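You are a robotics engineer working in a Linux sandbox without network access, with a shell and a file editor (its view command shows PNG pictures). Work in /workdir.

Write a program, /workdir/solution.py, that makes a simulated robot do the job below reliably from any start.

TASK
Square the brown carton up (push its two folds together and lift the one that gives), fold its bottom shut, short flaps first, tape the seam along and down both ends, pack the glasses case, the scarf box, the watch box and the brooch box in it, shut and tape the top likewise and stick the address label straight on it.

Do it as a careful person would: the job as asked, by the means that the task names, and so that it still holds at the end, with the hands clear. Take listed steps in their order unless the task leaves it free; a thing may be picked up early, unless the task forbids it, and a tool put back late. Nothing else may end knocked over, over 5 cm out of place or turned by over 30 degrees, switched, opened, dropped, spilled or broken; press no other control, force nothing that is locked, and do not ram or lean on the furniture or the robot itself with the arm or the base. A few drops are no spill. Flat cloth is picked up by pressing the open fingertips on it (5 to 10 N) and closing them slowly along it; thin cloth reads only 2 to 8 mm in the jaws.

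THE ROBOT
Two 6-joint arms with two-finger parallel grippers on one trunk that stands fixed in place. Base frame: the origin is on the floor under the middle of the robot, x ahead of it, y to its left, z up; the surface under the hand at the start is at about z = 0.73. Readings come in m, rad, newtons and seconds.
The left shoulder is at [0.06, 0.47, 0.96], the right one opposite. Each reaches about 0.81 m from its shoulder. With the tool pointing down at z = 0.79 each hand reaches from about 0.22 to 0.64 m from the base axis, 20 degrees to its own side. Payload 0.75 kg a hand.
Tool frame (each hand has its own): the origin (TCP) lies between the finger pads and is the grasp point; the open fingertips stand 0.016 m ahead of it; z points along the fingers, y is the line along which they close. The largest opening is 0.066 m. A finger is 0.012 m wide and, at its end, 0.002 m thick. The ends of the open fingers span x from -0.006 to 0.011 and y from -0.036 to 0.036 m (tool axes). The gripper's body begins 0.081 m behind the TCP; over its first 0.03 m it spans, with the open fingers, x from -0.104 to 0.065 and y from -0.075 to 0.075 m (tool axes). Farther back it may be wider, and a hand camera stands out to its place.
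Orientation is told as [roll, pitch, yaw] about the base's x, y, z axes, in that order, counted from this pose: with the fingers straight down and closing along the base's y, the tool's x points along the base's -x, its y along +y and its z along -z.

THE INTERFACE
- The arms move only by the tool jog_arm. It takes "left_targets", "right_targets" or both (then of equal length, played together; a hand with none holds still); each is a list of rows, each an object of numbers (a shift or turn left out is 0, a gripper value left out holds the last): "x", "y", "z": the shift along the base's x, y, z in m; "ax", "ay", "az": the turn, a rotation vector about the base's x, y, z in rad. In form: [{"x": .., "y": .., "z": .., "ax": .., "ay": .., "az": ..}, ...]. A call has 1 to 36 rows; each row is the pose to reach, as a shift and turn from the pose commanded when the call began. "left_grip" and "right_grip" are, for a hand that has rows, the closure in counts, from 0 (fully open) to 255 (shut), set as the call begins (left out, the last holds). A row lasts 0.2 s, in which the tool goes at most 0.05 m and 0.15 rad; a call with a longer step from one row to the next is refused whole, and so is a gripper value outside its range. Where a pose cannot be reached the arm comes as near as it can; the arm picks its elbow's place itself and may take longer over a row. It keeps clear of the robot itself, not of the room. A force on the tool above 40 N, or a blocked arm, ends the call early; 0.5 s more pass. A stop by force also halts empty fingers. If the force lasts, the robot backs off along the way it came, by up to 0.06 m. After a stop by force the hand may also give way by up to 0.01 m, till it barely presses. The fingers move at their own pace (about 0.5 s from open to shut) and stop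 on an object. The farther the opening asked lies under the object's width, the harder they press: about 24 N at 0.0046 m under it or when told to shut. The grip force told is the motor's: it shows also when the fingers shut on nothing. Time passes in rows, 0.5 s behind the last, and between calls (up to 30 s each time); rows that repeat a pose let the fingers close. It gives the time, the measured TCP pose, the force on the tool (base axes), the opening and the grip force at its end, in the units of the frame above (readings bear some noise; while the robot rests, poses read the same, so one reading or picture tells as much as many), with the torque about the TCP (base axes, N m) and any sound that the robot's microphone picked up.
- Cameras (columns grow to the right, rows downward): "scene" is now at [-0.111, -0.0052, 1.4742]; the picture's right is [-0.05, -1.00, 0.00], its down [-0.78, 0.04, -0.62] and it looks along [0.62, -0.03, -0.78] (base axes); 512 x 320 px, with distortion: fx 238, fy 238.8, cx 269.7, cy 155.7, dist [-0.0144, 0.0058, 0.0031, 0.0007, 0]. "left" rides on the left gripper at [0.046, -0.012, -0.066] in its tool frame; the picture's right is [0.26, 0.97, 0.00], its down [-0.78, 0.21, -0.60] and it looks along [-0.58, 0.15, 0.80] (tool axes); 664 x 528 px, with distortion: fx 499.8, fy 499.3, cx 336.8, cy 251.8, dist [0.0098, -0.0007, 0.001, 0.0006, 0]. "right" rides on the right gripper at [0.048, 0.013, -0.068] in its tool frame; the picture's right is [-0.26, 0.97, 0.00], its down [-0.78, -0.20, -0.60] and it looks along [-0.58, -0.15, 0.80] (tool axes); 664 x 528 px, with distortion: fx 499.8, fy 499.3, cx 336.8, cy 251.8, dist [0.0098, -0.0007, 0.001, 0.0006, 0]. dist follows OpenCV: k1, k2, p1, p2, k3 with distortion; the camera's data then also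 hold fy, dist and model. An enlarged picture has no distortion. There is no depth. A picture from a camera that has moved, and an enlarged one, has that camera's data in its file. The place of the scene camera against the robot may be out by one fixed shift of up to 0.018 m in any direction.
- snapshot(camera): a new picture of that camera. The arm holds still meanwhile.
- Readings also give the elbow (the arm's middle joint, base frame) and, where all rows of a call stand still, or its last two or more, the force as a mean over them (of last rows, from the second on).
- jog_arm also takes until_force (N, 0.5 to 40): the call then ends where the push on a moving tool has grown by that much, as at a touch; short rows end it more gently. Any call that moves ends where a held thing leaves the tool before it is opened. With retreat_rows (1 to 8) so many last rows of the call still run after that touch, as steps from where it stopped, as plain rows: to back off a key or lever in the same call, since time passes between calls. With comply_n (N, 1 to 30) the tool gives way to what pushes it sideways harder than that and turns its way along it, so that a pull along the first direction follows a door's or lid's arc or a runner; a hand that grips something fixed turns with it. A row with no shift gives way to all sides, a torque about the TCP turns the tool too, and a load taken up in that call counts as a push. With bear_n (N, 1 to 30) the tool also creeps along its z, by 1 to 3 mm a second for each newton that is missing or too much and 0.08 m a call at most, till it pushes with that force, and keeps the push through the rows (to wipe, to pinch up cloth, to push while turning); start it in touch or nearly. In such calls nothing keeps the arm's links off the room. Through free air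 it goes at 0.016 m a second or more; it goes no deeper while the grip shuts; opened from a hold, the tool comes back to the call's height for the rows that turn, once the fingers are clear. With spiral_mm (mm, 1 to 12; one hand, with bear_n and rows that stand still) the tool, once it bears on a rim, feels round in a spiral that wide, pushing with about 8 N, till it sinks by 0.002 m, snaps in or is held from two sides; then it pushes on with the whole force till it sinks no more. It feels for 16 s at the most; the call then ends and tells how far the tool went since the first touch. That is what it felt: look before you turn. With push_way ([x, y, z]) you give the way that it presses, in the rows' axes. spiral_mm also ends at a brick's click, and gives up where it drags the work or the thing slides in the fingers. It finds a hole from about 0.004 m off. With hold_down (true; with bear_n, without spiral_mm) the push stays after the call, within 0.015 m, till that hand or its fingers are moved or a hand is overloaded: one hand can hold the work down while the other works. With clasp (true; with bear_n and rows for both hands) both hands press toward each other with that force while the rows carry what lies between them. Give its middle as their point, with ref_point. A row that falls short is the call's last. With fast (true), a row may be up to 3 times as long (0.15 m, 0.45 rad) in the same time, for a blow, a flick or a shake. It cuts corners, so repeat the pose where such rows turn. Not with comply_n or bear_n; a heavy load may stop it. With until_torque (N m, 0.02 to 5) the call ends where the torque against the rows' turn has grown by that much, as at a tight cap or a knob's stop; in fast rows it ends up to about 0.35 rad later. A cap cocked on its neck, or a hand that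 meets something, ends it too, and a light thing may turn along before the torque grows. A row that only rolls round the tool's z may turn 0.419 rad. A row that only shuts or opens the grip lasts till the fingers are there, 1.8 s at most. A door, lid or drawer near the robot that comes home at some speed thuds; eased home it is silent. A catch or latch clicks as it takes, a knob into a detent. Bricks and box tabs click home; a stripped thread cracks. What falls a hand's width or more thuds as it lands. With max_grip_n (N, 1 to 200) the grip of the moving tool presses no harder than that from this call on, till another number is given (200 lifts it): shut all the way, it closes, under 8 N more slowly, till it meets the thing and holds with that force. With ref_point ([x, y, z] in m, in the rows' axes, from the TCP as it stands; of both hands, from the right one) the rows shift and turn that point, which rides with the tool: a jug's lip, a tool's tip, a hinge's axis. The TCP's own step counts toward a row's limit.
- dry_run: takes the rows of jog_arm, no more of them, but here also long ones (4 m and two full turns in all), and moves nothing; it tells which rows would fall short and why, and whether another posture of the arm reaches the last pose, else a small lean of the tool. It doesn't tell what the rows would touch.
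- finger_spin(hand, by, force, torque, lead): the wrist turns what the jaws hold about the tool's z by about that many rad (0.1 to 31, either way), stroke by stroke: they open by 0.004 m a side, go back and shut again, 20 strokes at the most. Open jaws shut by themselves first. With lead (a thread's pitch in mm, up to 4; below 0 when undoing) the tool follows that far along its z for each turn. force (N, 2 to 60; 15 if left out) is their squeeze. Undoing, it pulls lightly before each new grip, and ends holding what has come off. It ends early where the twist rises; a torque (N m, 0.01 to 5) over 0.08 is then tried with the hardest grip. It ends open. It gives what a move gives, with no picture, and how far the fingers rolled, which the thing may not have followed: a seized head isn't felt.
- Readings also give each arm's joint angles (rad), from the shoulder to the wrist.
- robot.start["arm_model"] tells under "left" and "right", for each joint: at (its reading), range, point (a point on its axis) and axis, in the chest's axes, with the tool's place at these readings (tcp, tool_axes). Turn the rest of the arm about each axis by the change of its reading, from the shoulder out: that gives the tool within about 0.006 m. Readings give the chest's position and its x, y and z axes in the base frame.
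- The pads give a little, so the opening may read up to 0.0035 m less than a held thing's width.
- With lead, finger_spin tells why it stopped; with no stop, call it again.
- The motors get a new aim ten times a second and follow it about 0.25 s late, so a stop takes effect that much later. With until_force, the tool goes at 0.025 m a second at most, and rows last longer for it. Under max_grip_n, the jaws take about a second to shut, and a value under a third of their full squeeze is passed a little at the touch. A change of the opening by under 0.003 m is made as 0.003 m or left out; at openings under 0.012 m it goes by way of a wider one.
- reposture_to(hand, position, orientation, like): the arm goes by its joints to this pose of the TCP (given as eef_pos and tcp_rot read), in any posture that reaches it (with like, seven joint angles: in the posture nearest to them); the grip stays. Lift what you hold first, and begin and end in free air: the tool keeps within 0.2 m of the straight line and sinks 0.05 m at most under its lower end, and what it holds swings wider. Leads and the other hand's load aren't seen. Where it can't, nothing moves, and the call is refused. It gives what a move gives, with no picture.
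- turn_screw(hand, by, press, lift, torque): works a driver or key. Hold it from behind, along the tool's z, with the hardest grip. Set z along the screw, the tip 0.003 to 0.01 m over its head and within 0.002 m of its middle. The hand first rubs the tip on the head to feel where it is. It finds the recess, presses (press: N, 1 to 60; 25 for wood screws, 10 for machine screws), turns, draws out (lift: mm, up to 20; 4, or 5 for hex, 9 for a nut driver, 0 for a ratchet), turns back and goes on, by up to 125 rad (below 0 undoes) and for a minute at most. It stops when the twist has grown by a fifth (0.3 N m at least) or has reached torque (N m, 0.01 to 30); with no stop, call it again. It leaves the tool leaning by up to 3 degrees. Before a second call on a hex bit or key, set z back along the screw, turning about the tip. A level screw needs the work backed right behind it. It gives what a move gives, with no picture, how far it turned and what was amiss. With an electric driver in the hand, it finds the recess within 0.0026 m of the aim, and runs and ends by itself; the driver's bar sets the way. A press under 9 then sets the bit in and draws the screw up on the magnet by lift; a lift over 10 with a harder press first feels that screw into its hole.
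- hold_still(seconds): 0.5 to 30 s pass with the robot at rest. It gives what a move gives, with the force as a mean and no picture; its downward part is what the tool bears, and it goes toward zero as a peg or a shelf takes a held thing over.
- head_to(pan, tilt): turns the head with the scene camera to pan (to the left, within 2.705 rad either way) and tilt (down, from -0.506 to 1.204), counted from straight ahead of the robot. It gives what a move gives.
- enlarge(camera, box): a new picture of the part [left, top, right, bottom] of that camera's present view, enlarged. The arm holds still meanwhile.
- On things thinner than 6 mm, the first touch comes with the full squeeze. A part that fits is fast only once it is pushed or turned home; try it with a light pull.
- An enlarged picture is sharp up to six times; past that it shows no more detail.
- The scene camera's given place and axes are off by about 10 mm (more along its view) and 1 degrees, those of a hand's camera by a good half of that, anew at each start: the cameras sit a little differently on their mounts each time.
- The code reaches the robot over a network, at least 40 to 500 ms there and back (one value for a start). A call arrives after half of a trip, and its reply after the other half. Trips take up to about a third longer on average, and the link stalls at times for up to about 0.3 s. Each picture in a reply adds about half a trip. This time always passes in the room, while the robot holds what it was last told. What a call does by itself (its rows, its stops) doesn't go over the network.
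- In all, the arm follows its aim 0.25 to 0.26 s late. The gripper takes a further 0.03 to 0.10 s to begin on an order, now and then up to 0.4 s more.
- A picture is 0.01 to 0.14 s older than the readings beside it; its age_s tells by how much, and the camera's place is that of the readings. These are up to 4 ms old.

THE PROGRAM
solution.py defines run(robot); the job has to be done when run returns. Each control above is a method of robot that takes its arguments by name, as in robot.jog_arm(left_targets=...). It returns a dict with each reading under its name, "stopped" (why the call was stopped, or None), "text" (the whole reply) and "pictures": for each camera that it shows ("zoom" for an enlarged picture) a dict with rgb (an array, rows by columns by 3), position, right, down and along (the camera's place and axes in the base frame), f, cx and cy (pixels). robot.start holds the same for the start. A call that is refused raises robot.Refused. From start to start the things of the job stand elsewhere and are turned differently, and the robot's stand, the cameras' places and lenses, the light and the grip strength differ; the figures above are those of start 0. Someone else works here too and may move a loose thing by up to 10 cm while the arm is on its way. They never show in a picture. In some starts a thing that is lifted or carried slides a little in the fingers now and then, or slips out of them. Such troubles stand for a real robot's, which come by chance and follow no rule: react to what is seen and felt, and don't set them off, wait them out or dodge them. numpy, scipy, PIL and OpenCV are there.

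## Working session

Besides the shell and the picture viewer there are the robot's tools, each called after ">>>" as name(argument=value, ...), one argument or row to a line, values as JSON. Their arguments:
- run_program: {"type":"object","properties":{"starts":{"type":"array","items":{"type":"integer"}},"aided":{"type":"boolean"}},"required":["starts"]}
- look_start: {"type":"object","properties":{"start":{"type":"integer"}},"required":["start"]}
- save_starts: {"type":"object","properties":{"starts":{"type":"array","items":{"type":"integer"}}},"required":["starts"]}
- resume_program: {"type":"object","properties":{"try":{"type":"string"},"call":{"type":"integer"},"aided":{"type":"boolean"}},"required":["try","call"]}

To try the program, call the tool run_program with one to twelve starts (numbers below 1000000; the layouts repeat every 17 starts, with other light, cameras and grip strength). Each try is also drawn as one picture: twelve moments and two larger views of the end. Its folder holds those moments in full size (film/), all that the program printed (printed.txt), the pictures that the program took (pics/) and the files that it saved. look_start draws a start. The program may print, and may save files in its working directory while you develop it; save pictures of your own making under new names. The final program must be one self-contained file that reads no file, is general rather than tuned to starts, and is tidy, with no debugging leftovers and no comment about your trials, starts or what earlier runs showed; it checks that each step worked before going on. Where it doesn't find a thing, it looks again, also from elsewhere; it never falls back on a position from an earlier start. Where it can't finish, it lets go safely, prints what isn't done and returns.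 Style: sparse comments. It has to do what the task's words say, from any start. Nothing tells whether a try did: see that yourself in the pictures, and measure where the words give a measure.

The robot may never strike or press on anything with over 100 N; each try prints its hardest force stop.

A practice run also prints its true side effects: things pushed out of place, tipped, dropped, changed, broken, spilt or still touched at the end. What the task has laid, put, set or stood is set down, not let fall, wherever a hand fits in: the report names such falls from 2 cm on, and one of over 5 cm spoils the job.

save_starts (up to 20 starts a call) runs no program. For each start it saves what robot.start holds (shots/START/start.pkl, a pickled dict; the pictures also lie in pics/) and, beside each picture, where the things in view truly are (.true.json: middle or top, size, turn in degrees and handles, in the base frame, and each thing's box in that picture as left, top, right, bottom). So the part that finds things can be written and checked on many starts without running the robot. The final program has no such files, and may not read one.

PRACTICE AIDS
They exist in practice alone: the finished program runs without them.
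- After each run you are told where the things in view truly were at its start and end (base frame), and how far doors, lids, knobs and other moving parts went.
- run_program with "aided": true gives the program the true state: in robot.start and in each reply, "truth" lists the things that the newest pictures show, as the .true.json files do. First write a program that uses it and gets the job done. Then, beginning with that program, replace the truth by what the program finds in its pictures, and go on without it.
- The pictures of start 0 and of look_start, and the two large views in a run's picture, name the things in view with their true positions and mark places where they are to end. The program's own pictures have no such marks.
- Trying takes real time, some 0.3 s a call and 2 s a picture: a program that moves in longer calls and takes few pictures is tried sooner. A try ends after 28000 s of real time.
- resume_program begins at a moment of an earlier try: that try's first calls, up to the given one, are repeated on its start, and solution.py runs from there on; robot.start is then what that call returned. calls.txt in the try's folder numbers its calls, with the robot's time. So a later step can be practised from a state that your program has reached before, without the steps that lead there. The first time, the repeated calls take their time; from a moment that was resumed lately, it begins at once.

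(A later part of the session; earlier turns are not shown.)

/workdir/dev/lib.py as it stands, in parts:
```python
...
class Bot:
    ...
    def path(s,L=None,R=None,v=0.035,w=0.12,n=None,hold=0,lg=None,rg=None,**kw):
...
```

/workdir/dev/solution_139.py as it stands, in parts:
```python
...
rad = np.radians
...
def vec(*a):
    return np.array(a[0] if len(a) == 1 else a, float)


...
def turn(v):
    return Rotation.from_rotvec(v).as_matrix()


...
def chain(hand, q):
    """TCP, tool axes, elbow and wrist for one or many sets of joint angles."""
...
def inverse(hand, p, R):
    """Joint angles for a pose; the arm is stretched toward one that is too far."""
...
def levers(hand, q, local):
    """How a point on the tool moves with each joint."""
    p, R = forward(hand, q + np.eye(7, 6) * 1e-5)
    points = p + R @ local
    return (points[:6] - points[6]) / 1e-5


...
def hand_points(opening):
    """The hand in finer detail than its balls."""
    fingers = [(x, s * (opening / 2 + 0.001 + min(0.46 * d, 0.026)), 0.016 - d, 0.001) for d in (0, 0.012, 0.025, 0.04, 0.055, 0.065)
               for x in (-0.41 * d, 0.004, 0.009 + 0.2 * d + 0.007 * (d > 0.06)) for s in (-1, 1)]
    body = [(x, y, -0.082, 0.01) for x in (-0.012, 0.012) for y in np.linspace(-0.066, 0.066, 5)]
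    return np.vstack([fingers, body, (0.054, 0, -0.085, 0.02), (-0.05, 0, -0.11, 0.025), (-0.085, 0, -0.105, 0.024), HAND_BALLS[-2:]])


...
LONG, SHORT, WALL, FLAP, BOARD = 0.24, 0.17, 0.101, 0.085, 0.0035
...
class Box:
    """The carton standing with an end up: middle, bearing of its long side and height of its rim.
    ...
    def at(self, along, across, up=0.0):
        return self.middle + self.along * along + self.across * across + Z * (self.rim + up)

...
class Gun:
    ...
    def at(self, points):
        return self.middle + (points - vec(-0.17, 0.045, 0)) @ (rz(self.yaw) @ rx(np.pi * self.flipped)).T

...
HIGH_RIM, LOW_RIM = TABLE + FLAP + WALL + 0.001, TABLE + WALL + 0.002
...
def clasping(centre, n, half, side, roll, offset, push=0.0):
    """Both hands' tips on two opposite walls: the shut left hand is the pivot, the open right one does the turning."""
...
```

```bash
cd /workdir && cat > solution.py <<'E'
def run(robot):
    print(robot.start["text"][:1500])
E
cat src/10_geometry.py | sed -n '60,215p'
```

```text
    R[..., axis, axis] = 1
    R[..., i, i] = R[..., j, j] = np.cos(a)
    R[..., j, i] = np.sin(a)
    R[..., i, j] = -np.sin(a)
    return R


def rx(a):
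    return spin(0, a)


def ry(a):
    return spin(1, a)


def rz(a):
    return spin(2, a)


def facing(z, x):
    """Tool axes with the fingers along z and the tool's x as near x as can be."""
    z = unit(z)
    x = unit(x - z * (x @ z))
    return np.c_[x, np.cross(z, x), z]


def slanted(way, degrees):
    """Downward, leaning by so many degrees toward a level way."""
    return unit(way) * np.sin(rad(degrees)) - Z * np.cos(rad(degrees))


def tip_at(point, R):
    return point - 0.016 * R[:, 2], R


def between(a, b, t):
    return a[0] + (b[0] - a[0]) * t, turn(rotvec(b[1] @ a[1].T) * t) @ a[1]


# Arm kinematics

LOWER = vec(-3.0, -1.8, 0.035, -2.92, 0.15, -2.92)
UPPER = vec(3.0, 1.2217, 3.106, 2.92, 2.199, 2.92)
STIFFNESS = vec(62, 220, 200, 20, 40, 15)
SAG = vec(0, 0.035, 0.03, 0.07, 0.035, 0)
FRICTION = vec(2.4, 0, 4.4, 3.3, 4.3, 3) / 1000
LOAD_FRICTION = vec(0, 0.027, 0.0086, 0, 0, 0)
UPPER_ARM = vec(0.0595, 0, 0.3)


def shoulder(hand):
    return vec(0.06, 0.47 * SIDE[hand], 0.96)


def chain(hand, q):
    """TCP, tool axes, elbow and wrist for one or many sets of joint angles."""
    q, s = np.asarray(q), -SIDE[hand]
    R = rz(s * q[..., 0]) @ ry(q[..., 1])
    elbow = shoulder(hand) + R @ UPPER_ARM
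    R = R @ ry(q[..., 2])
    wrist = elbow + 0.3 * R[..., 2]
    R = R @ rz(s * q[..., 3]) @ ry(q[..., 4]) @ rz(s * q[..., 5])
    return wrist + 0.2 * R[..., 2], R, elbow, wrist


def forward(hand, q):
    return chain(hand, q)[:2]


def inverse(hand, p, R):
    """Joint angles for a pose; the arm is stretched toward one that is too far."""
    w = p - 0.2 * R[:, 2] - shoulder(hand)
    link, kink = norm(UPPER_ARM), np.arctan2(UPPER_ARM[0], UPPER_ARM[2])
    bend = np.arccos(np.clip((w @ w - link ** 2 - 0.09) / (0.6 * link), -1, 1))
    lean = np.arctan2(norm(w[:2]), w[2]) - np.arctan2(0.3 * np.sin(bend), link + 0.3 * np.cos(bend))
    M = (rz(bearing(w)) @ ry(lean + bend)).T @ R
    s = -SIDE[hand]
    return vec(s * bearing(w), lean - kink, bend + kink, s * np.arctan2(M[1, 2], M[0, 2]),
               np.arccos(np.clip(M[2, 2], -1, 1)), s * np.arctan2(M[2, 1], -M[2, 0]))


def slack(hand, pose):
    """How far, in rad, the nearest joint is from its end or the arm from being stretched."""
    q = inverse(hand, *pose)
    return min((q - LOWER).min(), (UPPER - q).min(), (q[2] - 0.33) / 2)


def levers(hand, q, local):
    """How a point on the tool moves with each joint."""
    p, R = forward(hand, q + np.eye(7, 6) * 1e-5)
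    points = p + R @ local
    return (points[:6] - points[6]) / 1e-5


def pressing(hand, pose, force, point):
    """The pose to command so that the soft arm, held at this pose, exerts this force at a point."""
    q = inverse(hand, *pose)
    return forward(hand, q + levers(hand, q, pose[1].T @ (point - pose[0])) @ force / STIFFNESS)


# Clearance: the arm is a set of balls, the room a set of upright boxes

HAND_BALLS = vec([(0, s * y, z, r) for s in (-1, 1) for y, z, r in
                  ((0.028, 0.006, 0.012), (0.034, -0.02, 0.018), (0.04, -0.05, 0.026), (0.05, -0.1, 0.03))]
                 + [(0, 0, -0.1, 0.035), (-0.05, 0, -0.1, 0.03), (-0.08, 0, -0.1, 0.028),
                    (0.046, 0, -0.072, 0.024), (0, 0, -0.15, 0.042), (0, 0, -0.2, 0.042)])


def balls(hand, q, load=()):
    p, R, elbow, wrist = chain(hand, np.atleast_2d(q))
    local = np.vstack([HAND_BALLS, *load])
    t = np.linspace(0, 0.85, 6)[:, None]
    centres = np.concatenate([p[:, None] + np.einsum("nij,kj->nki", R, local[:, :3]),
                              elbow[:, None] + t * (wrist - elbow)[:, None]], 1)
    return centres, np.r_[local[:, 3], np.full(len(t), 0.04)]


def block(centre, yaw, half_x, half_y, top):
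    return vec(centre[0], centre[1], yaw, half_x, half_y, top)


def gap_to_blocks(centres, radii, blocks):
    b = vec(blocks)
    d = centres[..., None, :2] - b[:, :2]
    c, s = np.cos(b[:, 2]), np.sin(b[:, 2])
    out = np.stack([abs(d[..., 0] * c + d[..., 1] * s) - b[:, 3], abs(d[..., 1] * c - d[..., 0] * s) - b[:, 4],
                    centres[..., None, 2] - b[:, 5]])
    gap = np.linalg.norm(np.maximum(out, 0), axis=0) + np.minimum(out.max(0), 0)
    return (gap.min(-1) - radii).min(-1)


def hand_points(opening):
    """The hand in finer detail than its balls."""
    fingers = [(x, s * (opening / 2 + 0.001 + min(0.46 * d, 0.026)), 0.016 - d, 0.001) for d in (0, 0.012, 0.025, 0.04, 0.055, 0.065)
               for x in (-0.41 * d, 0.004, 0.009 + 0.2 * d + 0.007 * (d > 0.06)) for s in (-1, 1)]
    body = [(x, y, -0.082, 0.01) for x in (-0.012, 0.012) for y in np.linspace(-0.066, 0.066, 5)]
    return np.vstack([fingers, body, (0.054, 0, -0.085, 0.02), (-0.05, 0, -0.11, 0.025), (-0.085, 0, -0.105, 0.024), HAND_BALLS[-2:]])


def clearance(hand, pose, blocks, points=hand_points(FULL)):
    centres, radii = balls(hand, inverse(hand, *pose))
    centres = np.vstack([pose[0] + points[:, :3] @ pose[1].T, centres[0, len(HAND_BALLS):]])
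    return gap_to_blocks(centres, np.r_[points[:, 3], radii[len(HAND_BALLS):]], blocks)


def gap_between(a, b):
    d = np.linalg.norm(a[0][:, :, None] - b[0][:, None], axis=-1) - a[1][:, None] - b[1]
    return d.min((1, 2))


def joint_line(points, step):
    out = [points[0][None]]
        n = int(abs(b - a).max() / step) + 1
        out.append(a + (b - a) * np.arange(1, n + 1)[:, None] / n)
    return np.vstack(out)
```

>>> resume_program(
  try="139_start111",
  call=267,
)

```text
start 111: the program ran to its end; ended at 476 s after 0 calls; force stops 0; side effects: carton is still touched; carton back is still touched; picture: runs/140_start111/film.png
truly, at the start (base frame, m): brown carton middle [0.421, -0.106, 0.732], turned -63.0 degrees; glasses case middle [0.422, 0.194, 0.748], turned -94.0 degrees; brown carton inside top [0.381, -0.126, 0.818], turned -63.0 degrees; scarf box middle [0.526, 0.178, 0.745], turned 94.0 degrees; watch box middle [0.317, 0.079, 0.75], turned 25.0 degrees; brooch box middle [0.319, 0.221, 0.744], turned -66.0 degrees; address label middle [0.616, 0.109, 0.805], turned -83.0 degrees; brown carton left bottom flap middle [0.325, -0.115, 0.739], turned to 0.0 degrees (shut 90.0, open 0.0); brown carton front bottom flap middle [0.338, -0.148, 0.732], turned to 0.0 degrees (shut 90.0, open 0.0); brown carton left wall middle [0.405, -0.074, 0.739], turned to 2.0 degrees (shut 90.0, open 0.0); brown carton left top flap middle [0.486, -0.034, 0.739], turned to 0.0 degrees (shut 90.0, open 0.0); brown carton back bottom flap middle [0.414, -0.3, 0.742], turned to 0.0 degrees (shut 90.0, open 0.0); brown carton back wall middle [0.498, -0.257, 0.742], turned to 178.0 degrees (shut 90.0, open 0.0); brown carton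 front top flap middle [0.505, -0.063, 0.732], turned to 0.0 degrees (shut 90.0, open 0.0); phone bridge middle [0.517, 0.345, 0.747], turned -90.0 degrees; label feeder middle [0.642, 0.112, 0.767], turned -83.0 degrees
truly, at the end (base frame, m): brown carton middle [0.423, -0.296, 0.786], turned 175.0 degrees; glasses case middle [0.422, 0.194, 0.748], turned -94.0 degrees; scarf box middle [0.526, 0.178, 0.745], turned 94.0 degrees; watch box middle [0.317, 0.079, 0.75], turned 25.0 degrees; brooch box middle [0.319, 0.221, 0.744], turned -66.0 degrees; address label middle [0.616, 0.109, 0.805], turned -83.0 degrees; brown carton back wall middle [0.433, -0.123, 0.797], turned to 91.9 degrees (shut 90.0, open 0.0); brown carton front top flap middle [0.422, -0.301, 0.88], turned to 1.1 degrees (shut 90.0, open 0.0); brown carton back top flap middle [0.432, -0.129, 0.89], turned to -0.0 degrees (shut 90.0, open 0.0); brown carton back bottom flap middle [0.429, -0.163, 0.744], turned to 90.2 degrees (shut 90.0, open 0.0); brown carton front bottom flap middle [0.427, -0.25, 0.738], turned to 90.1 degrees (shut 90.0, open 0.0); brown carton left bottom flap middle [0.506, -0.215, 0.745], turned to 90.0 degrees (shut 90.0, open 0.0); brown carton right wall middle [0.306, -0.199, 0.791], turned to 88.1 degrees (shut 90.0, open 0.0); brown carton left wall middle [0.549, -0.22, 0.791], turned to 88.1 degrees (shut 90.0, open 0.0); brown carton right top flap middle [0.306, -0.204, 0.881], turned to 0.0 degrees (shut 90.0, open 0.0); brown carton left top flap middle [0.549, -0.226, 0.881], turned to 0.0 degrees (shut 90.0, open 0.0)
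truly, parts that move: brown carton left bottom flap turns from 90 (shut) to 0 (open) degrees: 0 at the start, 0 to 147.5 on the way, 90 at the end; brown carton front bottom flap turns from 90 (shut) to 0 (open) degrees: 0 at the start, -1.5 to 90.3 on the way, 90.1 at the end; brown carton left wall turns from 90 (shut) to 0 (open) degrees: 2 at the start, 2 to 135 on the way, 88.1 at the end; brown carton left top flap turns from 90 (shut) to 0 (open) degrees: 0 at the start, 0 to 0 on the way, 0 at the end; brown carton back bottom flap turns from 90 (shut) to 0 (open) degrees: 0 at the start, -1.5 to 90.3 on the way, 90.2 at the end; brown carton back wall turns from 90 (shut) to 0 (open) degrees: 178 at the start, 45 to 178 on the way, 91.9 at the end; brown carton front top flap turns from 90 (shut) to 0 (open) degrees: 0 at the start, -0.6 to 3.8 on the way, 1.1 at the end; brown carton back top flap turns from 90 (shut) to 0 (open) degrees: 0 at the start, -2.1 to 2.2 on the way, -0 at the end
time: 476.1
left_eef_pos: [0.4151, -0.111, 0.7985]
left_tcp_rot: [-0.993, -1.171, -0.512]
left_force: [-3.7, 12.2, 2.2]
left_torque: [0.09, -0.04, 0.0]
left_gripper_width: 0.0
left_grip_force: 23.2
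left_joint angles: [0.836, 1.114, 0.0, 1.18, 2.053, 0.796, -2.054]
left_elbow: [0.258, 0.2511, 1.0391]
right_eef_pos: [0.3906, -0.3055, 0.7986]
right_tcp_rot: [0.154, -1.316, 1.417]
right_force: [-3.5, -7.1, 1.3]
right_torque: [0.01, -0.01, -0.13]
right_gripper_width: 0.0601
right_grip_force: 0.3
right_joint angles: [-0.087, 0.759, 0.0, 2.101, 1.412, 1.354, -2.815]
right_elbow: [0.309, -0.4923, 1.1372]
left joints allow a turn about the tool's z of: [0.873, -5.061]
right joints allow a turn about the tool's z of: [5.76, -0.175]
chest position: [0.0, 0.0, 0.9602]
chest axes: [[1.0, 0.0, 0.0], [0.0, 1.0, 0.0], [0.0, 0.0, 1.0]]
head pan, tilt: [-0.148, 0.869]
```

>>> resume_program(
  try="139_start111",
  call=268,
)

```text
start 111: the program ran to its end; ended at 477 s after 0 calls; force stops 1, the hardest at 40 N; side effects: none; picture: runs/141_start111/film.png
truly, at the start (base frame, m): brown carton middle [0.421, -0.106, 0.732], turned -63.0 degrees; glasses case middle [0.422, 0.194, 0.748], turned -94.0 degrees; brown carton inside top [0.381, -0.126, 0.818], turned -63.0 degrees; scarf box middle [0.526, 0.178, 0.745], turned 94.0 degrees; watch box middle [0.317, 0.079, 0.75], turned 25.0 degrees; brooch box middle [0.319, 0.221, 0.744], turned -66.0 degrees; address label middle [0.616, 0.109, 0.805], turned -83.0 degrees; brown carton left bottom flap middle [0.325, -0.115, 0.739], turned to 0.0 degrees (shut 90.0, open 0.0); brown carton front bottom flap middle [0.338, -0.148, 0.732], turned to 0.0 degrees (shut 90.0, open 0.0); brown carton left wall middle [0.405, -0.074, 0.739], turned to 2.0 degrees (shut 90.0, open 0.0); brown carton left top flap middle [0.486, -0.034, 0.739], turned to 0.0 degrees (shut 90.0, open 0.0); brown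 carton back bottom flap middle [0.414, -0.3, 0.742], turned to 0.0 degrees (shut 90.0, open 0.0); brown carton back wall middle [0.498, -0.257, 0.742], turned to 178.0 degrees (shut 90.0, open 0.0); brown carton front top flap middle [0.505, -0.063, 0.732], turned to 0.0 degrees (shut 90.0, open 0.0); phone bridge middle [0.517, 0.345, 0.747], turned -90.0 degrees; label feeder middle [0.642, 0.112, 0.767], turned -83.0 degrees
truly, at the end (base frame, m): brown carton middle [0.42, -0.297, 0.782], turned 176.0 degrees; glasses case middle [0.422, 0.194, 0.748], turned -94.0 degrees; scarf box middle [0.526, 0.178, 0.745], turned 94.0 degrees; watch box middle [0.317, 0.079, 0.75], turned 25.0 degrees; brooch box middle [0.319, 0.221, 0.744], turned -66.0 degrees; address label middle [0.616, 0.109, 0.805], turned -83.0 degrees; brown carton back wall middle [0.427, -0.124, 0.782], turned to 91.9 degrees (shut 90.0, open 0.0); brown carton back top flap middle [0.427, -0.123, 0.876], turned to -0.1 degrees (shut 90.0, open 0.0); brown carton front top flap middle [0.421, -0.296, 0.876], turned to 1.0 degrees (shut 90.0, open 0.0); brown carton front bottom flap middle [0.423, -0.254, 0.732], turned to 90.1 degrees (shut 90.0, open 0.0); brown carton back bottom flap middle [0.424, -0.167, 0.732], turned to 90.2 degrees (shut 90.0, open 0.0); brown carton left bottom flap middle [0.502, -0.217, 0.736], turned to 90.0 degrees (shut 90.0, open 0.0); brown carton right wall middle [0.302, -0.202, 0.782], turned to 88.1 degrees (shut 90.0, open 0.0); brown carton left wall middle [0.545, -0.219, 0.782], turned to 88.1 degrees (shut 90.0, open 0.0); brown carton right top flap middle [0.302, -0.202, 0.872], turned to 0.0 degrees (shut 90.0, open 0.0); brown carton left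 top flap middle [0.545, -0.219, 0.872], turned to 0.0 degrees (shut 90.0, open 0.0)
truly, parts that move: brown carton left bottom flap turns from 90 (shut) to 0 (open) degrees: 0 at the start, 0 to 90 on the way, 90 at the end; brown carton front bottom flap turns from 90 (shut) to 0 (open) degrees: 0 at the start, 0 to 90.1 on the way, 90.1 at the end; brown carton left wall turns from 90 (shut) to 0 (open) degrees: 2 at the start, 2 to 88.1 on the way, 88.1 at the end; brown carton left top flap turns from 90 (shut) to 0 (open) degrees: 0 at the start, 0 to 0 on the way, 0 at the end; brown carton back bottom flap turns from 90 (shut) to 0 (open) degrees: 0 at the start, 0 to 90.2 on the way, 90.2 at the end; brown carton back wall turns from 90 (shut) to 0 (open) degrees: 178 at the start, 91.9 to 178 on the way, 91.9 at the end; brown carton front top flap turns from 90 (shut) to 0 (open) degrees: 0 at the start, 0 to 1.1 on the way, 1 at the end; brown carton back top flap turns from 90 (shut) to 0 (open) degrees: -0 at the start, -0.1 to -0 on the way, -0.1 at the end
time: 477.4
left_eef_pos: [0.4106, -0.1086, 0.8002]
left_tcp_rot: [-1.0, -1.175, -0.517]
left_force: [0.3, -0.2, -0.9]
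left_torque: [-0.07, 0.03, -0.07]
left_gripper_width: 0.0
left_grip_force: 1.0
left_joint angles: [0.834, 1.101, 0.0, 1.204, 2.053, 0.813, -2.065]
left_elbow: [0.258, 0.2521, 1.0431]
right_eef_pos: [0.3873, -0.307, 0.7976]
right_tcp_rot: [0.133, -1.316, 1.46]
right_force: [0.2, -0.3, -1.9]
right_torque: [0.1, -0.02, 0.05]
right_gripper_width: 0.0601
right_grip_force: 0.0
right_joint angles: [-0.091, 0.763, 0.0, 2.094, 1.386, 1.361, -2.82]
right_elbow: [0.309, -0.4933, 1.1362]
left joints allow a turn about the tool's z of: [0.873, -5.061]
right joints allow a turn about the tool's z of: [5.76, -0.175]
chest position: [0.0, 0.0, 0.9602]
chest axes: [[1.0, 0.0, 0.0], [0.0, 1.0, 0.0], [0.0, 0.0, 1.0]]
head pan, tilt: [-0.148, 0.869]
stops so far: 1, the hardest at 40 N
stopped in row 4 (left hand): the force on the tool passed its limit at 40 N (the readings are from after the stop); the commanded pose is now the measured one
```

```bash
cd /workdir && cp dev/solution_139.py solution.py && cat > /tmp/a.py <<'E'
import sys; sys.path.insert(0,'dev')
from env import *
for q in (vec(0.836,1.114,1.18,2.053,0.796,-2.054),):
    p,R,e,w=chain('left',q); print(p,w,e); print(R)
    P=hand_points(0); c=p+P[:,:3]@R.T; i=np.argsort(c[:,2]-P[:,3])[:4]; print(P[i],c[i])
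    print(np.linalg.svd(levers('left',q,np.zeros(3)))[1])
place=Box(vec(.42,-.21,0),rad(-5),LOW_RIM)
for gap,push in((0,6),(0.012,0)):
    o=clasping(place.at(0,0,.003-WALL/2),place.across,SHORT/2+BOARD+gap,Z,turn(place.across*-np.pi),-Z*.022,push)
    print(o['left'][0],inverse('left',*o['left']),o['right'][0])
E
python /tmp/a.py; ls runs/141_start111/film | tail -4
```

```text
[ 0.415 -0.111  0.797] [0.409 0.084 0.84 ] [0.258 0.251 1.039]
[[-0.339  0.94   0.029]
 [ 0.192  0.099 -0.976]
 [-0.921 -0.326 -0.215]]
[[ 0.054  0.    -0.085  0.02 ]
 [ 0.029  0.027 -0.049  0.001]
 [ 0.012  0.066 -0.082  0.01 ]
 [ 0.02   0.026 -0.039  0.001]] [[ 0.394 -0.018  0.766]
 [ 0.429 -0.055  0.772]
 [ 0.47  -0.022  0.783]
 [ 0.431 -0.067  0.779]]
[0.829 0.697 0.151]
[ 0.405 -0.122  0.819] [ 0.854  1.101  1.176  2.101  0.843 -2.08 ] [ 0.406 -0.302  0.816]
[ 0.43  -0.094  0.814] [ 0.796  1.081  1.234  2.105  0.862 -2.106] [ 0.41  -0.326  0.815]
08_477s.png
09_477s.png
10_477s.png
11_477s.png
```

View /workdir/runs/140_start111/film.png

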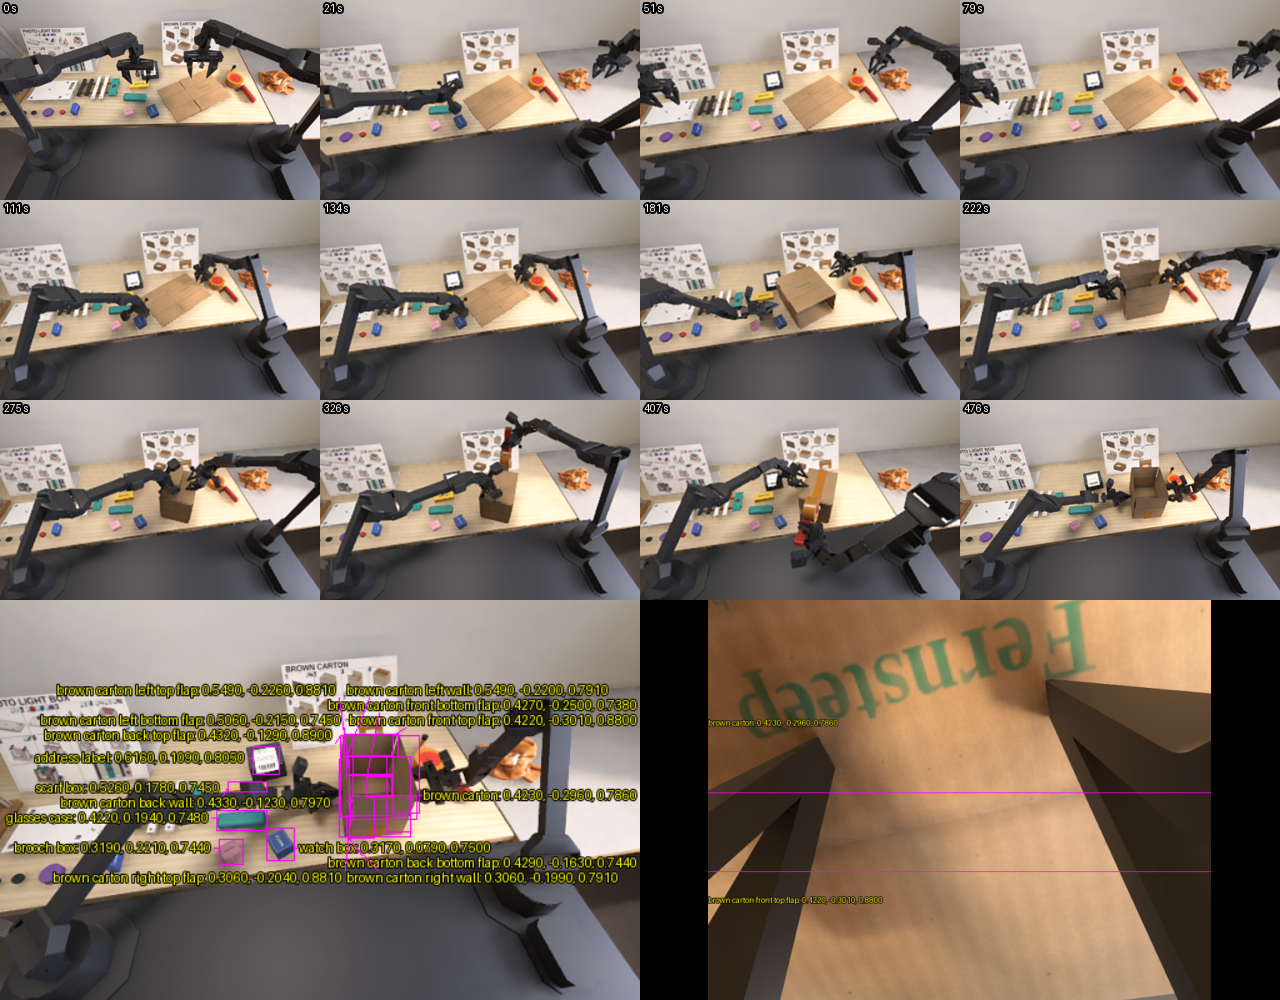

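```bash
cd /workdir && cat src/45_things.py
```

```text
# The things of the job

LONG, SHORT, WALL, FLAP, BOARD = 0.24, 0.17, 0.101, 0.085, 0.0035
SIZES = {"glasses case": (0.145, 0.05, 0.036), "scarf box": (0.125, 0.052, 0.03),
         "watch box": (0.066, 0.054, 0.04), "brooch box": (0.05, 0.05, 0.028), "address label": (0.114, 0.076, 0.075)}
ITEMS = list(SIZES)[:4]
CARTON = "carton", "flaps"
FLAT, SQUARE = rad(2), rad(93)  # overbent walls come to rest a little past upright
CORNERS = vec([(a, b, c) for a in (-1, 1) for b in (-1, 1) for c in (-1, 1)])
RING = vec([heading(a) for a in np.arange(24) * np.pi / 12])


def rounded(half, radius):
    return np.vstack([CORNERS * (half - radius * cut) for cut in (*(1 - np.eye(3)), *(0.3 + 0.7 * np.eye(3)))])


class Sleeve:
    """The carton lying on its front wall: that wall's middle, the bearing of its left fold and how far it is opened."""

    name = "carton"

    def __init__(self, middle, yaw, angle):
        self.middle, self.yaw, self.angle = vec(middle[0], middle[1], TABLE), yaw, angle
        self.left, self.axis = heading(yaw), heading(yaw - np.pi / 2)
        self.rise = SHORT * (Z * np.sin(angle) - self.left * np.cos(angle))
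        self.centre = self.middle + self.rise / 2 + Z * BOARD

    def parts(self):
        low = [self.middle + self.left * s * (LONG / 2 + BOARD * np.sin(self.angle)) for s in (-1, 1)]
        return [prism(low + [p + self.rise + Z * 2 * BOARD for p in low], *[self.axis * s * (WALL / 2 + FLAP) for s in (-1, 1)])]

    def blocks(self):
        half = (LONG + abs(self.rise @ self.left)) / 2 + BOARD
        return dict.fromkeys(CARTON, block(self.centre, self.yaw, half, WALL / 2 + FLAP, TABLE + self.rise[2] + 2 * BOARD))

    def skin(self):
        """Points on its end walls and along its upper ridge."""
        return vec([self.middle + self.left * a * LONG / 2 + self.rise * t + self.axis * s * (WALL / 2 + FLAP) + Z * BOARD
                    for s in np.linspace(-1, 1, 10) for a, t in [(a, t) for a in (-1, 1) for t in (0, 0.2, 0.4, 0.7, 1)] + [(0, 0), (0, 1)]])


class Box:
    """The carton standing with an end up: middle, bearing of its long side and height of its rim.

    Its flaps, ahead, left, behind and right, are bent inward by so many degrees."""

    name = "carton"

    def __init__(self, middle, yaw, rim, flaps=(0, 0, 0, 0)):
        self.middle, self.yaw, self.rim, self.flaps = vec(middle[0], middle[1], 0), yaw, rim, vec(flaps)
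        self.along, self.across = heading(yaw), heading(yaw + np.pi / 2)

    def at(self, along, across, up=0.0):
        return self.middle + self.along * along + self.across * across + Z * (self.rim + up)

    def near_yaw(self, yaw):
        halves = int(round((yaw - self.yaw) / np.pi))
        return Box(self.middle, self.yaw + halves * np.pi, self.rim, np.roll(self.flaps, 2 * halves))

    def bent(self, short, long):
        return Box(self.middle, self.yaw, self.rim, (short, long, short, long))

    def folded(self, angles):
        return Box(self.middle, self.yaw, self.rim, [angles.get(k, a) for k, a in enumerate(self.flaps)])

    def parts(self):
        parts = [slab(self.middle, self.yaw, LONG + 2 * BOARD, SHORT + 2 * BOARD, TABLE, self.rim)]
        for k, a in enumerate(rad(self.flaps)):
            out, side = heading(self.yaw + k * np.pi / 2), heading(self.yaw + (k + 1) * np.pi / 2)
            depth, width = ((LONG, SHORT), (SHORT, LONG))[k % 2]
            hinge = self.at(0, 0, 0.004 * (k % 2 - 1)) + out * depth / 2
            edge = prism([hinge + side * s * (width / 2 - 0.002) for s in (-1, 1)], 0, BOARD * (out * np.cos(a) + Z * np.sin(a)))
            parts.append(prism(edge, 0, FLAP * (Z * np.cos(a) - out * np.sin(a))))
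        return parts

    def blocks(self):
        a = rad(self.flaps)
        tops, out = FLAP * np.cos(np.clip(a, -1, np.pi / 2)) + 0.005, FLAP * np.sin(np.clip(-a, 0, 1)) + 0.005
        return {"carton": block(self.middle, self.yaw, LONG / 2 + out[::2].max(), SHORT / 2 + 0.005, self.rim + tops.max()),
                "flaps": block(self.middle, self.yaw, LONG / 2 + 0.005, SHORT / 2 + out[1::2].max(), self.rim + tops[1::2].max())}


class Item:
    """A thing that lies on the table with its long side along yaw; for the label, on its feeder."""

    def __init__(self, name, middle, yaw, size=None):
        self.name, self.middle, self.yaw, self.size = name, vec(middle[0], middle[1], TABLE), yaw, size or SIZES[name]
        self.length, self.width, self.height = self.size
        self.period = np.pi / 2 if self.length == self.width else np.pi

    def moved(self, middle, yaw):
        return Item(self.name, middle, yaw, self.size)

    def skin(self):
        spots = vec([(u * self.length / 2, v * self.width / 2, 0.01) for u in np.linspace(-1, 1, 9) for v in (-1, 0, 1)])
        return self.middle + spots @ rz(self.yaw).T

    def parts(self, grow=0.0):
        half = vec(self.length, self.width, self.height * (self.name in ITEMS)) / 2 + grow
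        points = rounded(half, 0.012) if self.name == "glasses case" else CORNERS * half
        return [self.middle + Z * (self.height - half[2] + grow) + points @ rz(self.yaw).T]

    def block(self, grow=0.0):
        return block(self.middle, self.yaw, self.length / 2 + grow, self.width / 2 + grow, TABLE + self.height + grow)

    def blocks(self):
        if self.name in ITEMS:
            return {self.name: self.block()}
        return {self.name: self.block(0.004), "feeder": block(self.middle + heading(self.yaw) * 0.026, self.yaw, 0.06, 0.06, TABLE + self.height)}


# The tape gun's axes: u from handle to roller, v toward the roll, w along the roller; its origin is in the roller.

ROLLER = 0.0125
GUN_ROLL = prism(vec(-0.106, 0.061, 0) + 0.052 * RING, Z * 0.0245, -Z * 0.0245)
GUN_ROLLER = prism(ROLLER * RING[::2], Z * 0.024, -Z * 0.024)
GUN_STRIP = np.vstack([GUN_ROLLER, prism([(-0.105, 0.009, 0)], Z * 0.024, -Z * 0.024)])
GUN_HUB = vec(-0.106, 0.061, 0.024) + 0.0365 * RING
GUN_CORE = vec(-0.106, 0.061, 0.024) + 0.046 * RING
GUN_HANDLE = vec(-0.231, 0.037, 0) + rounded(vec(0.064, 0.011, 0.016), 0.004)


class Gun:
    """The tape gun lying on its side plate or, flipped, with that plate up."""

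    name = "tape gun"

    def __init__(self, middle, yaw, flipped=False):
        self.middle, self.yaw, self.flipped = vec(middle[0], middle[1], TABLE + 0.029 - 0.003 * flipped), yaw, flipped

    def at(self, points):
        return self.middle + (points - vec(-0.17, 0.045, 0)) @ (rz(self.yaw) @ rx(np.pi * self.flipped)).T

    def parts(self, *which):
        return [self.at(p) for p in which or (GUN_ROLL, GUN_HANDLE)]

    def blocks(self):
        return {name: block(self.at(vec(u, v, 0)), self.yaw + a * (-1) ** self.flipped, du, dv, TABLE + top) for name, u, v, a, du, dv, top in
                (("roll", -0.106, 0.061, 0, 0.053, 0.036, 0.058), ("roll's sides", -0.106, 0.061, 0, 0.036, 0.053, 0.058),
                 ("nose", -0.03, 0.022, -0.5, 0.05, 0.022, 0.058), ("handle", -0.231, 0.037, 0, 0.064, 0.012, 0.046))}


def carton_evidence(rig, view):
    """In the sun the table takes on a tinge of card and card may be too bright for the camera's red. Neither tells much."""
    found, rgb = evidence(rig, view, ["carton"], ["table", "white"]), cv2.GaussianBlur(view.rgb, (0, 0), 1.5)
    (_, blue, light), bare, size = np.moveaxis(tint(rgb), -1, 0), view.shares["table"] ** 2, (int(view.focal[0] / 4),) * 2
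    bright = light > cv2.blur(light * bare, size) / (cv2.blur(bare, size) + 1e-6) - 0.15
    tinged = bright & (cv2.GaussianBlur(card_mix(rig, view), (0, 0), 2) < 0.88 * rig.contrast)
    found[tinged] = np.minimum(found[tinged], 0)
    found[(rgb[..., 0] > 234) & (blue < rig.table_tint[view.name][1] - 0.06) & (found < 0.2)] = 0.2
    found[(rgb[..., 0] > 250) & (found < 0)] *= 0.15
    return found


def card_or_table(rig, view):
    return cv2.erode(sum(colour_shares(rig, view)[c] for c in ("carton", "table", "white")), np.ones((3, 3), np.uint8))


def slopes(image, blur):
    return np.dstack(np.gradient(cv2.GaussianBlur(image.astype(np.float32), (0, 0), blur)))


def card_edges(rig, view, found):
    """Evidence whose sum inside an outline tells how much of the outline lies on sharp edges that have the card inside."""
    plain, steps = cv2.erode(card_or_table(rig, view), None) > 0.5, slopes(np.log(view.rgb.mean(2) + 20), 1.2)
    size = np.linalg.norm(steps, axis=2) + 1e-6
    rise = (slopes(np.clip(card_mix(rig, view) / rig.contrast, -0.3, 1.5) + 0.4 * found, 4) * steps).sum(2) / size
    inward = steps * (plain * np.clip(size / 0.02 - 1, 0, 1) * np.tanh(rise / 0.025) / size)[..., None]
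    return -slopes(inward[..., 0], 2)[..., 0] - slopes(inward[..., 1], 2)[..., 1]


def spot_sleeve(rig, view, angles, demand=(0.84, 0.3)):
    """Fits the lying carton, flat, square or beginning at other angles, and takes the best fit.

    Its shadow can pass for a leaning wall, so another angle has to fit clearly better than square."""
    def build(x):
        return Sleeve(x, x[2], angle if angle in (FLAT, SQUARE) else max(x[3], FLAT))

    found, best, score = carton_evidence(rig, view), None, 0
    for angle in angles:
        for p in patches(view, found, TABLE + SHORT / 2 * np.sin(angle), 0.015)[:1]:
            sleeve = build(fit([(view, found, lambda x: build(x).parts())],
                               (p[0], p[1] + SHORT / 2 * np.cos(angle), np.pi / 2, angle), (0.02, 0.02, 0.25, 0.25), 26))
            match, seen = edge_match(view, found, sleeve.parts())
            worth = match + 0.025 * (angle == SQUARE)
            if worth > score and match > demand[0] and seen > demand[1]:
                best, score = sleeve, worth + 0.01
        if score > 0.975:
            break
    return best


def lines_along(rig, view, ends):
    """For each pixel, from 0 to 1, how clearly a line runs through it the same way as between these two points."""
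    steps = slopes(np.log(view.rgb.mean(2) + 20), 0.8) * (card_or_table(rig, view) > 0.3)[..., None]
    right, down = unit(np.diff(view.pixel(ends), axis=0)[0])
    return cv2.GaussianBlur(np.clip(abs(steps @ (right, -down)) / 0.03 - 0.3, 0, 1).astype(np.float32), (0, 0), 1.2)


def spread_angle(rig, view, box, side):
    """The angle of a long flap that leans outward, or None. Its edges tell, since its lit face may be as pale as the table."""
    angles = np.arange(-70, -25)
    hinge = box.at(0, side * SHORT / 2)
    tips = hinge + FLAP * (np.cos(rad(angles))[:, None] * Z - np.sin(rad(angles))[:, None] * side * box.across)
    end = box.along * (LONG / 2 - 0.002)
    long, far, near = [view.sample(np.linspace(a, b, 30, axis=1), lines_along(rig, view, [a[20], b[20]])).mean(1) for a, b in
                       ((tips - end, tips + end), (0 * tips + hinge + end, tips + end), (0 * tips + hinge - end, tips - end))]
    worth = (2 * long + far + near) / 4
    spread_angle.last = worth.max(), long[worth.argmax()], far[worth.argmax()], near[worth.argmax()], angles[worth.argmax()]  #dev
    return angles[worth.argmax()] if worth.max() > 0.4 else None


def on_lines(rig, view, box):
    """Sets the shut carton on the lines of its lid, its seam and its near end, which shade and sun do not shift."""
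    a, b, foot = -LONG / 2 - BOARD, SHORT / 2 + BOARD, TABLE - box.rim
    lines = [((a, y, BOARD), (-a, y, BOARD)) for y in (-b, 0, b)] + [((a, y, 0), (a, y, foot)) for y in (-b, b)] \
        + [((x, -b, z), (x, b, z)) for x, z in ((-a, BOARD), (a, 0), (a, foot))]
    moves = np.mgrid[-9:10, -12:13, -14:15].reshape(3, -1).T * (0.0015, 0.0015, 0.012)
    turns, worth = rz(box.near_yaw(0).yaw + moves[:, 2]).transpose(0, 2, 1), 0
    for ends in vec(lines):
        across = lines_along(rig, view, [box.near_yaw(0).at(*end) for end in ends])
        points = np.linspace(*ends, int(norm(ends[1] - ends[0]) / 0.005)) @ turns
        worth += view.sample(box.at(0, 0) + (moves * (1, 1, 0))[:, None] + points, across).sum(1)
    best = moves[worth.argmax()]
    return Box(box.middle + best, box.yaw + best[2], box.rim, box.flaps)


def spot_box(rig, view, guess, free, demand=(0.84, 0.3)):
    """Fits the carton's place and the free flaps, first near the guess and then farther off."""
    def build(x):
        flaps = guess.flaps.copy()
        flaps[free] = x[3:]
        return Box(x, x[2], guess.rim, flaps)

    def shape(x):
        return build(x).parts()

    found, x = carton_evidence(rig, view), np.r_[guess.middle[:2], guess.yaw, guess.flaps[free]]
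    sharp = found + 8 * card_edges(rig, view, found)
    for reach, layer in ((0.008, sharp), (0.03, found), (0.008, sharp)):
        x = fit([(view, layer, shape)], x, np.r_[reach, reach, reach * 6, np.full(len(free), 8)], 18 + 2 * len(free), stay=8)
        if min(edge_match(view, found, shape(x)) - vec(demand)) > 0:
            return on_lines(rig, view, build(x)) if view.name == "scene" and not free and guess.flaps.min() > 85 else build(x)
    return None


def bleached(rig, view, name):
    """Where the sun is too bright for the camera, pink turns white and yellow turns pale."""
    rgb = cv2.GaussianBlur(view.rgb, (0, 0), 0.7)
    if name == "brooch box":
        return (rgb[..., 0] > 250) & (rgb[..., 1] < 248) & (view.shares["white"] > 0.6)
    return (name == "scarf box") & (rgb[..., 1] > 238) & (tint(rgb)[..., 1] < rig.table_tint[view.name][1] - 0.07)


def item_evidence(rig, view, name):
    """The item's colour, with the print on it filled in. The standing carton may hide some of it."""
    if name in ITEMS:
        found = evidence(rig, view, [name], ["table", "carton", "white"]) - 0.3 * evidence(rig, view, set(ITEMS) - {name}, [])
        found[bleached(rig, view, name)] = 0.7
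        box = rig.things.get("carton")
        if isinstance(box, Box) and ((np.vstack(box.parts()) - view.place) @ view.axes[:, 2]).min() > 0.02:
            found[(outline(view, box.parts()) > 0) & (found < 0)] = 0
    else:
        bright = tint(view.rgb)[..., 2] > rig.table_tint[view.name][2] - 0.25
        found = np.where((evidence(rig, view, ["white"]) > 0) & bright, 1, -1).astype(np.float32)
    size = 2 * int(0.004 * view.focal[0] / (view.place[2] - TABLE)) + 3
    own = (found > 0.3).astype(np.uint8)
    return np.where(cv2.morphologyEx(own, cv2.MORPH_CLOSE, np.ones((size, size), np.uint8)) > own, np.float32(1), found)


def fit_item(view, found, guess, reach=0.005, stay=0.0):
    """The item, how well it fits and how much of it is seen, and by how much its size seems off."""
    def shape(x):
        return guess.moved(x, x[2]).parts(x[3])

    x = fit([(view, found, shape)], (*guess.middle[:2], guess.yaw, 0), (reach, reach, 24 * reach, 0.001), stay=stay)
    return guess.moved(x, x[2]), likeness(view, found, shape(x)), abs(x[3]) * (1 if guess.name in ITEMS else 0.45)


def spot_item(rig, view, name):
    """Finds the best fit among the patches of the item's colour; failing a good one, also for the item on its side."""
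    found, (length, width, height) = item_evidence(rig, view, name), SIZES[name]
    best, score = None, 0.8
    for size in [(length, width, height), (length, height, width)][:1 + (name in ITEMS)]:
        spots = patches(view, found, TABLE + size[2] * (0.7 if name in ITEMS else 1), length * width * 0.3)
        for p in [p for p in spots if p[0] < 0.69 or name not in ITEMS][:6]:
            guess = max((Item(name, p, a, size) for a in np.arange(-8, 8) * np.pi / 16),
                        key=lambda i: (found * outline(view, i.parts())).sum())
            item, (alike, seen), misfit = fit_item(view, found, guess)
            middle = outline(view, [slab(item.middle, item.yaw, 0.02, 0.02, TABLE + size[2], TABLE + size[2])]) > 0
            solid = name != "glasses case" or (middle.any() and found[middle].mean() > 0.7)
            if solid and seen > 0.6 and misfit < 0.003 and alike - 20 * misfit > score:
                best, score = item.moved(item.middle, wrap(item.yaw, np.pi)), alike - 20 * misfit
        if score > 0.91:
            break
        score += 0.03
    return best


def spot_gun(rig, view, guess=None):
    """Fits the gun where it is guessed, or with its hub and handle on two red patches."""
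    layers = [(view, evidence(rig, view, ["red", "tape"]), lambda x: Gun(x, x[2]).parts()),
              (view, evidence(rig, view, ["red"]), lambda x: Gun(x, x[2]).parts(GUN_HUB, GUN_HANDLE))]
    reds = patches(view, layers[1][1], TABLE + 0.045, 0.001)[:4]
    starts = [(*(a + b)[:2] / 2, bearing(a - b) - 0.19) for a in reds for b in reds if 0.08 < norm(a - b) < 0.17]
    for start in ([(*guess.middle[:2], guess.yaw)] if guess else []) + starts:
        x = fit(layers, start, (0.006, 0.006, 0.06))
        if min(min(likeness(v, found, shape(x)) - vec(0.8, 0.3)) for v, found, shape in layers) > 0:
            return Gun(x, x[2])
    return None


def spot_flipped_gun(rig, view):
    """The grey plate hides most of the hub, so the search begins at the handle."""
    def worth(x):
        return sum((found * outline(view, shape(x))).sum() for _, found, shape in layers)

    red = cv2.morphologyEx(evidence(rig, view, ["red"], ["table", "carton", "tape"]), cv2.MORPH_CLOSE, np.ones((5, 5), np.uint8))
    layers = [(view, evidence(rig, view, ["red", "tape"], ["table"]), lambda x: Gun(x, x[2], True).parts()),
              (view, red, lambda x: Gun(x, x[2], True).parts(GUN_HUB * (1, 1, -1), GUN_HANDLE))]
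    starts = [np.r_[(p + heading(a) * 0.07)[:2], a] for p in patches(view, red, TABLE + 0.03, 0.0012)[:4] for a in np.arange(32) * np.pi / 16]
    for start in sorted(starts, key=worth)[:-4:-1]:
        x = fit(layers, start, (0.008, 0.008, 0.1))
        scores = [likeness(view, red, Gun(x, x[2], True).parts(part)) for part in (GUN_HANDLE, GUN_HUB * (1, 1, -1))]
        print("flipped", x, vec(scores).ravel())  #dev
        if (vec(scores) > ((0.85, 0.4), (0.6, 0.08))).all():
            return Gun(x, x[2], True)
    return None


def spot_clutter(rig, view, known):
    """Blocks round whatever else is on the table. What reaches the back in the picture is upright, and stands on its near edge."""
    rest = 1 - cv2.dilate(outline(view, known), np.ones((7, 7), np.uint8))
    bare = evidence(rig, view, ["table", "carton"]) > 0.2
    grid = plane(vec(rig.edge + 0.02, -0.56, TABLE + 0.008), X * 0.004, Y * 0.004, 145, 280)
    taken = (view.sample(grid, (rest * ~bare).astype(np.uint8)) > 0) & view.sees(grid)
    taken = cv2.morphologyEx(taken.astype(np.uint8), cv2.MORPH_OPEN, np.ones((3, 3), np.uint8))
    blocks = {}
    for k, contour in enumerate(cv2.findContours(taken, cv2.RETR_EXTERNAL, cv2.CHAIN_APPROX_NONE)[0]):
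        rows = contour[:, 0, 1]
        tall = rows.max() == len(taken) - 1
        if tall:
            foot = contour[rows < rows.min() + 22]
            contour = np.vstack([foot, foot + np.int32((0, 30))])
        (col, row), (width, depth), angle = cv2.minAreaRect(contour)
        if width * depth > 60:
            blocks[f"clutter {k}"] = block(grid[0, 0] + 0.004 * vec(row, col, 0), -rad(angle), depth * 0.002, width * 0.002,
                                           TABLE + (0.26 if tall else 0.028))
    return blocks


def keep(rig, thing):
    rig.blocks.update(thing.blocks())
    rig.things[thing.name] = thing
    return thing


def find_carton(rig, spot, point, times, free):
    """A carton that is out of square or half hidden fits less well, so each further look asks a little less."""
    demands = itertools.chain([(0.84, 0.3), (0.81, 0.3) if free else (0.74, 0.18), (0.78, 0.3)], itertools.repeat((0.74, 0.25)))
    return keep(rig, rig.search("carton", lambda view: spot(view, next(demands)), point, times, free))


def find_sleeve(rig, point, angles, free=()):
    return find_carton(rig, lambda view, demand: spot_sleeve(rig, view, angles, demand), point, 2.6, free)


def find_box(rig, guess, flaps=(), free=()):
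    return find_carton(rig, lambda view, demand: spot_box(rig, view, guess, list(flaps), demand), guess.at(0, 0, -0.03), 2.4, free)


def find_item(rig, name, point=vec(0.43, 0.13, TABLE), free=()):
    rough = rig.search(name, lambda view: spot_item(rig, view, name), point, 3, free)
    return keep(rig, spot_item(rig, rig.zoom(rough.middle + Z * rough.height, 6), name) or rough)


def find_gun(rig, point=vec(0.45, -0.55, TABLE), free=()):
    return keep(rig, rig.search("tape gun", lambda view: spot_gun(rig, view), point, 3.2, free))


def review_items(rig):
    """Brings the places of the items that still lie on the table up to date, as far as they are in view."""
    view = rig.zoom(vec(0.45, 0.1, TABLE), 2.8)
    for name in set(ITEMS) & set(rig.things):
        keep(rig, spot_item(rig, view, name) or rig.things[name])


def apart(a, b):
    """How far a thing's outline has moved."""
    return norm(a.middle - b.middle) + 0.08 * abs(wrap(a.yaw - b.yaw, np.pi))


def approach(thing, hover, find, within=0.006):
    """Brings the hands over a thing and looks again, until it is still where they are."""
    hover(thing)
    for _ in range(4):
        before, thing = thing, find(thing)
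        hover(thing)
        if apart(before, thing) < within:
            return thing
    raise Failed("the thing does not stay where it is seen")


def take_stock(rig):
    """Calibrates the arms and cameras, and finds everything on the table."""
    views, spots = [], None
    for shift in (0, 0.12):
        views += survey(rig, shift)
        spots = calibrate(rig, views)
        if spots is not None:
            break
    else:
        raise Failed("the cameras do not agree on what they see")
    rig.table_tint = {name: table_tint([v for v in views if v.name == name]) for name in rig.askew}
    view = rig.zoom(vec(0.45, -0.02, TABLE), 1.7)
    rig.contrast = card_contrast(rig, view)
    rig.edge = table_edge(rig, view)
    sleeve = find_sleeve(rig, vec(0.43, -0.22, TABLE), (FLAT, SQUARE), HANDS)
    things = [rig.search(name, lambda v: spot_item(rig, v, name), vec(0.45 if name in ITEMS else 0.68, 0.13, TABLE), 2.8, HANDS)
              for name in SIZES]
    logo = block(sleeve.middle - sleeve.left * SHORT, sleeve.yaw, 0.075, 0.03, TABLE + 0.0135)
    level(rig, views + [view], spots, [logo] + [t.block() for t in things])
    things = [keep(rig, t) for t in things] + [find_sleeve(rig, sleeve.centre, (FLAT, SQUARE), HANDS), find_gun(rig, free=HANDS)]
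    feeder = rig.blocks["feeder"]
    known = [p for t in things for p in t.parts()] + things[-1].parts(GUN_STRIP) + [slab(feeder, feeder[2], 0.125, 0.125, TABLE, feeder[5])]
    rig.blocks.update(spot_clutter(rig, view, known))
    rig.blocks["back"] = block((rig.edge + 1.68, 0), 0, 1, 3, 2)
    del rig.blocks["unseen"]
```

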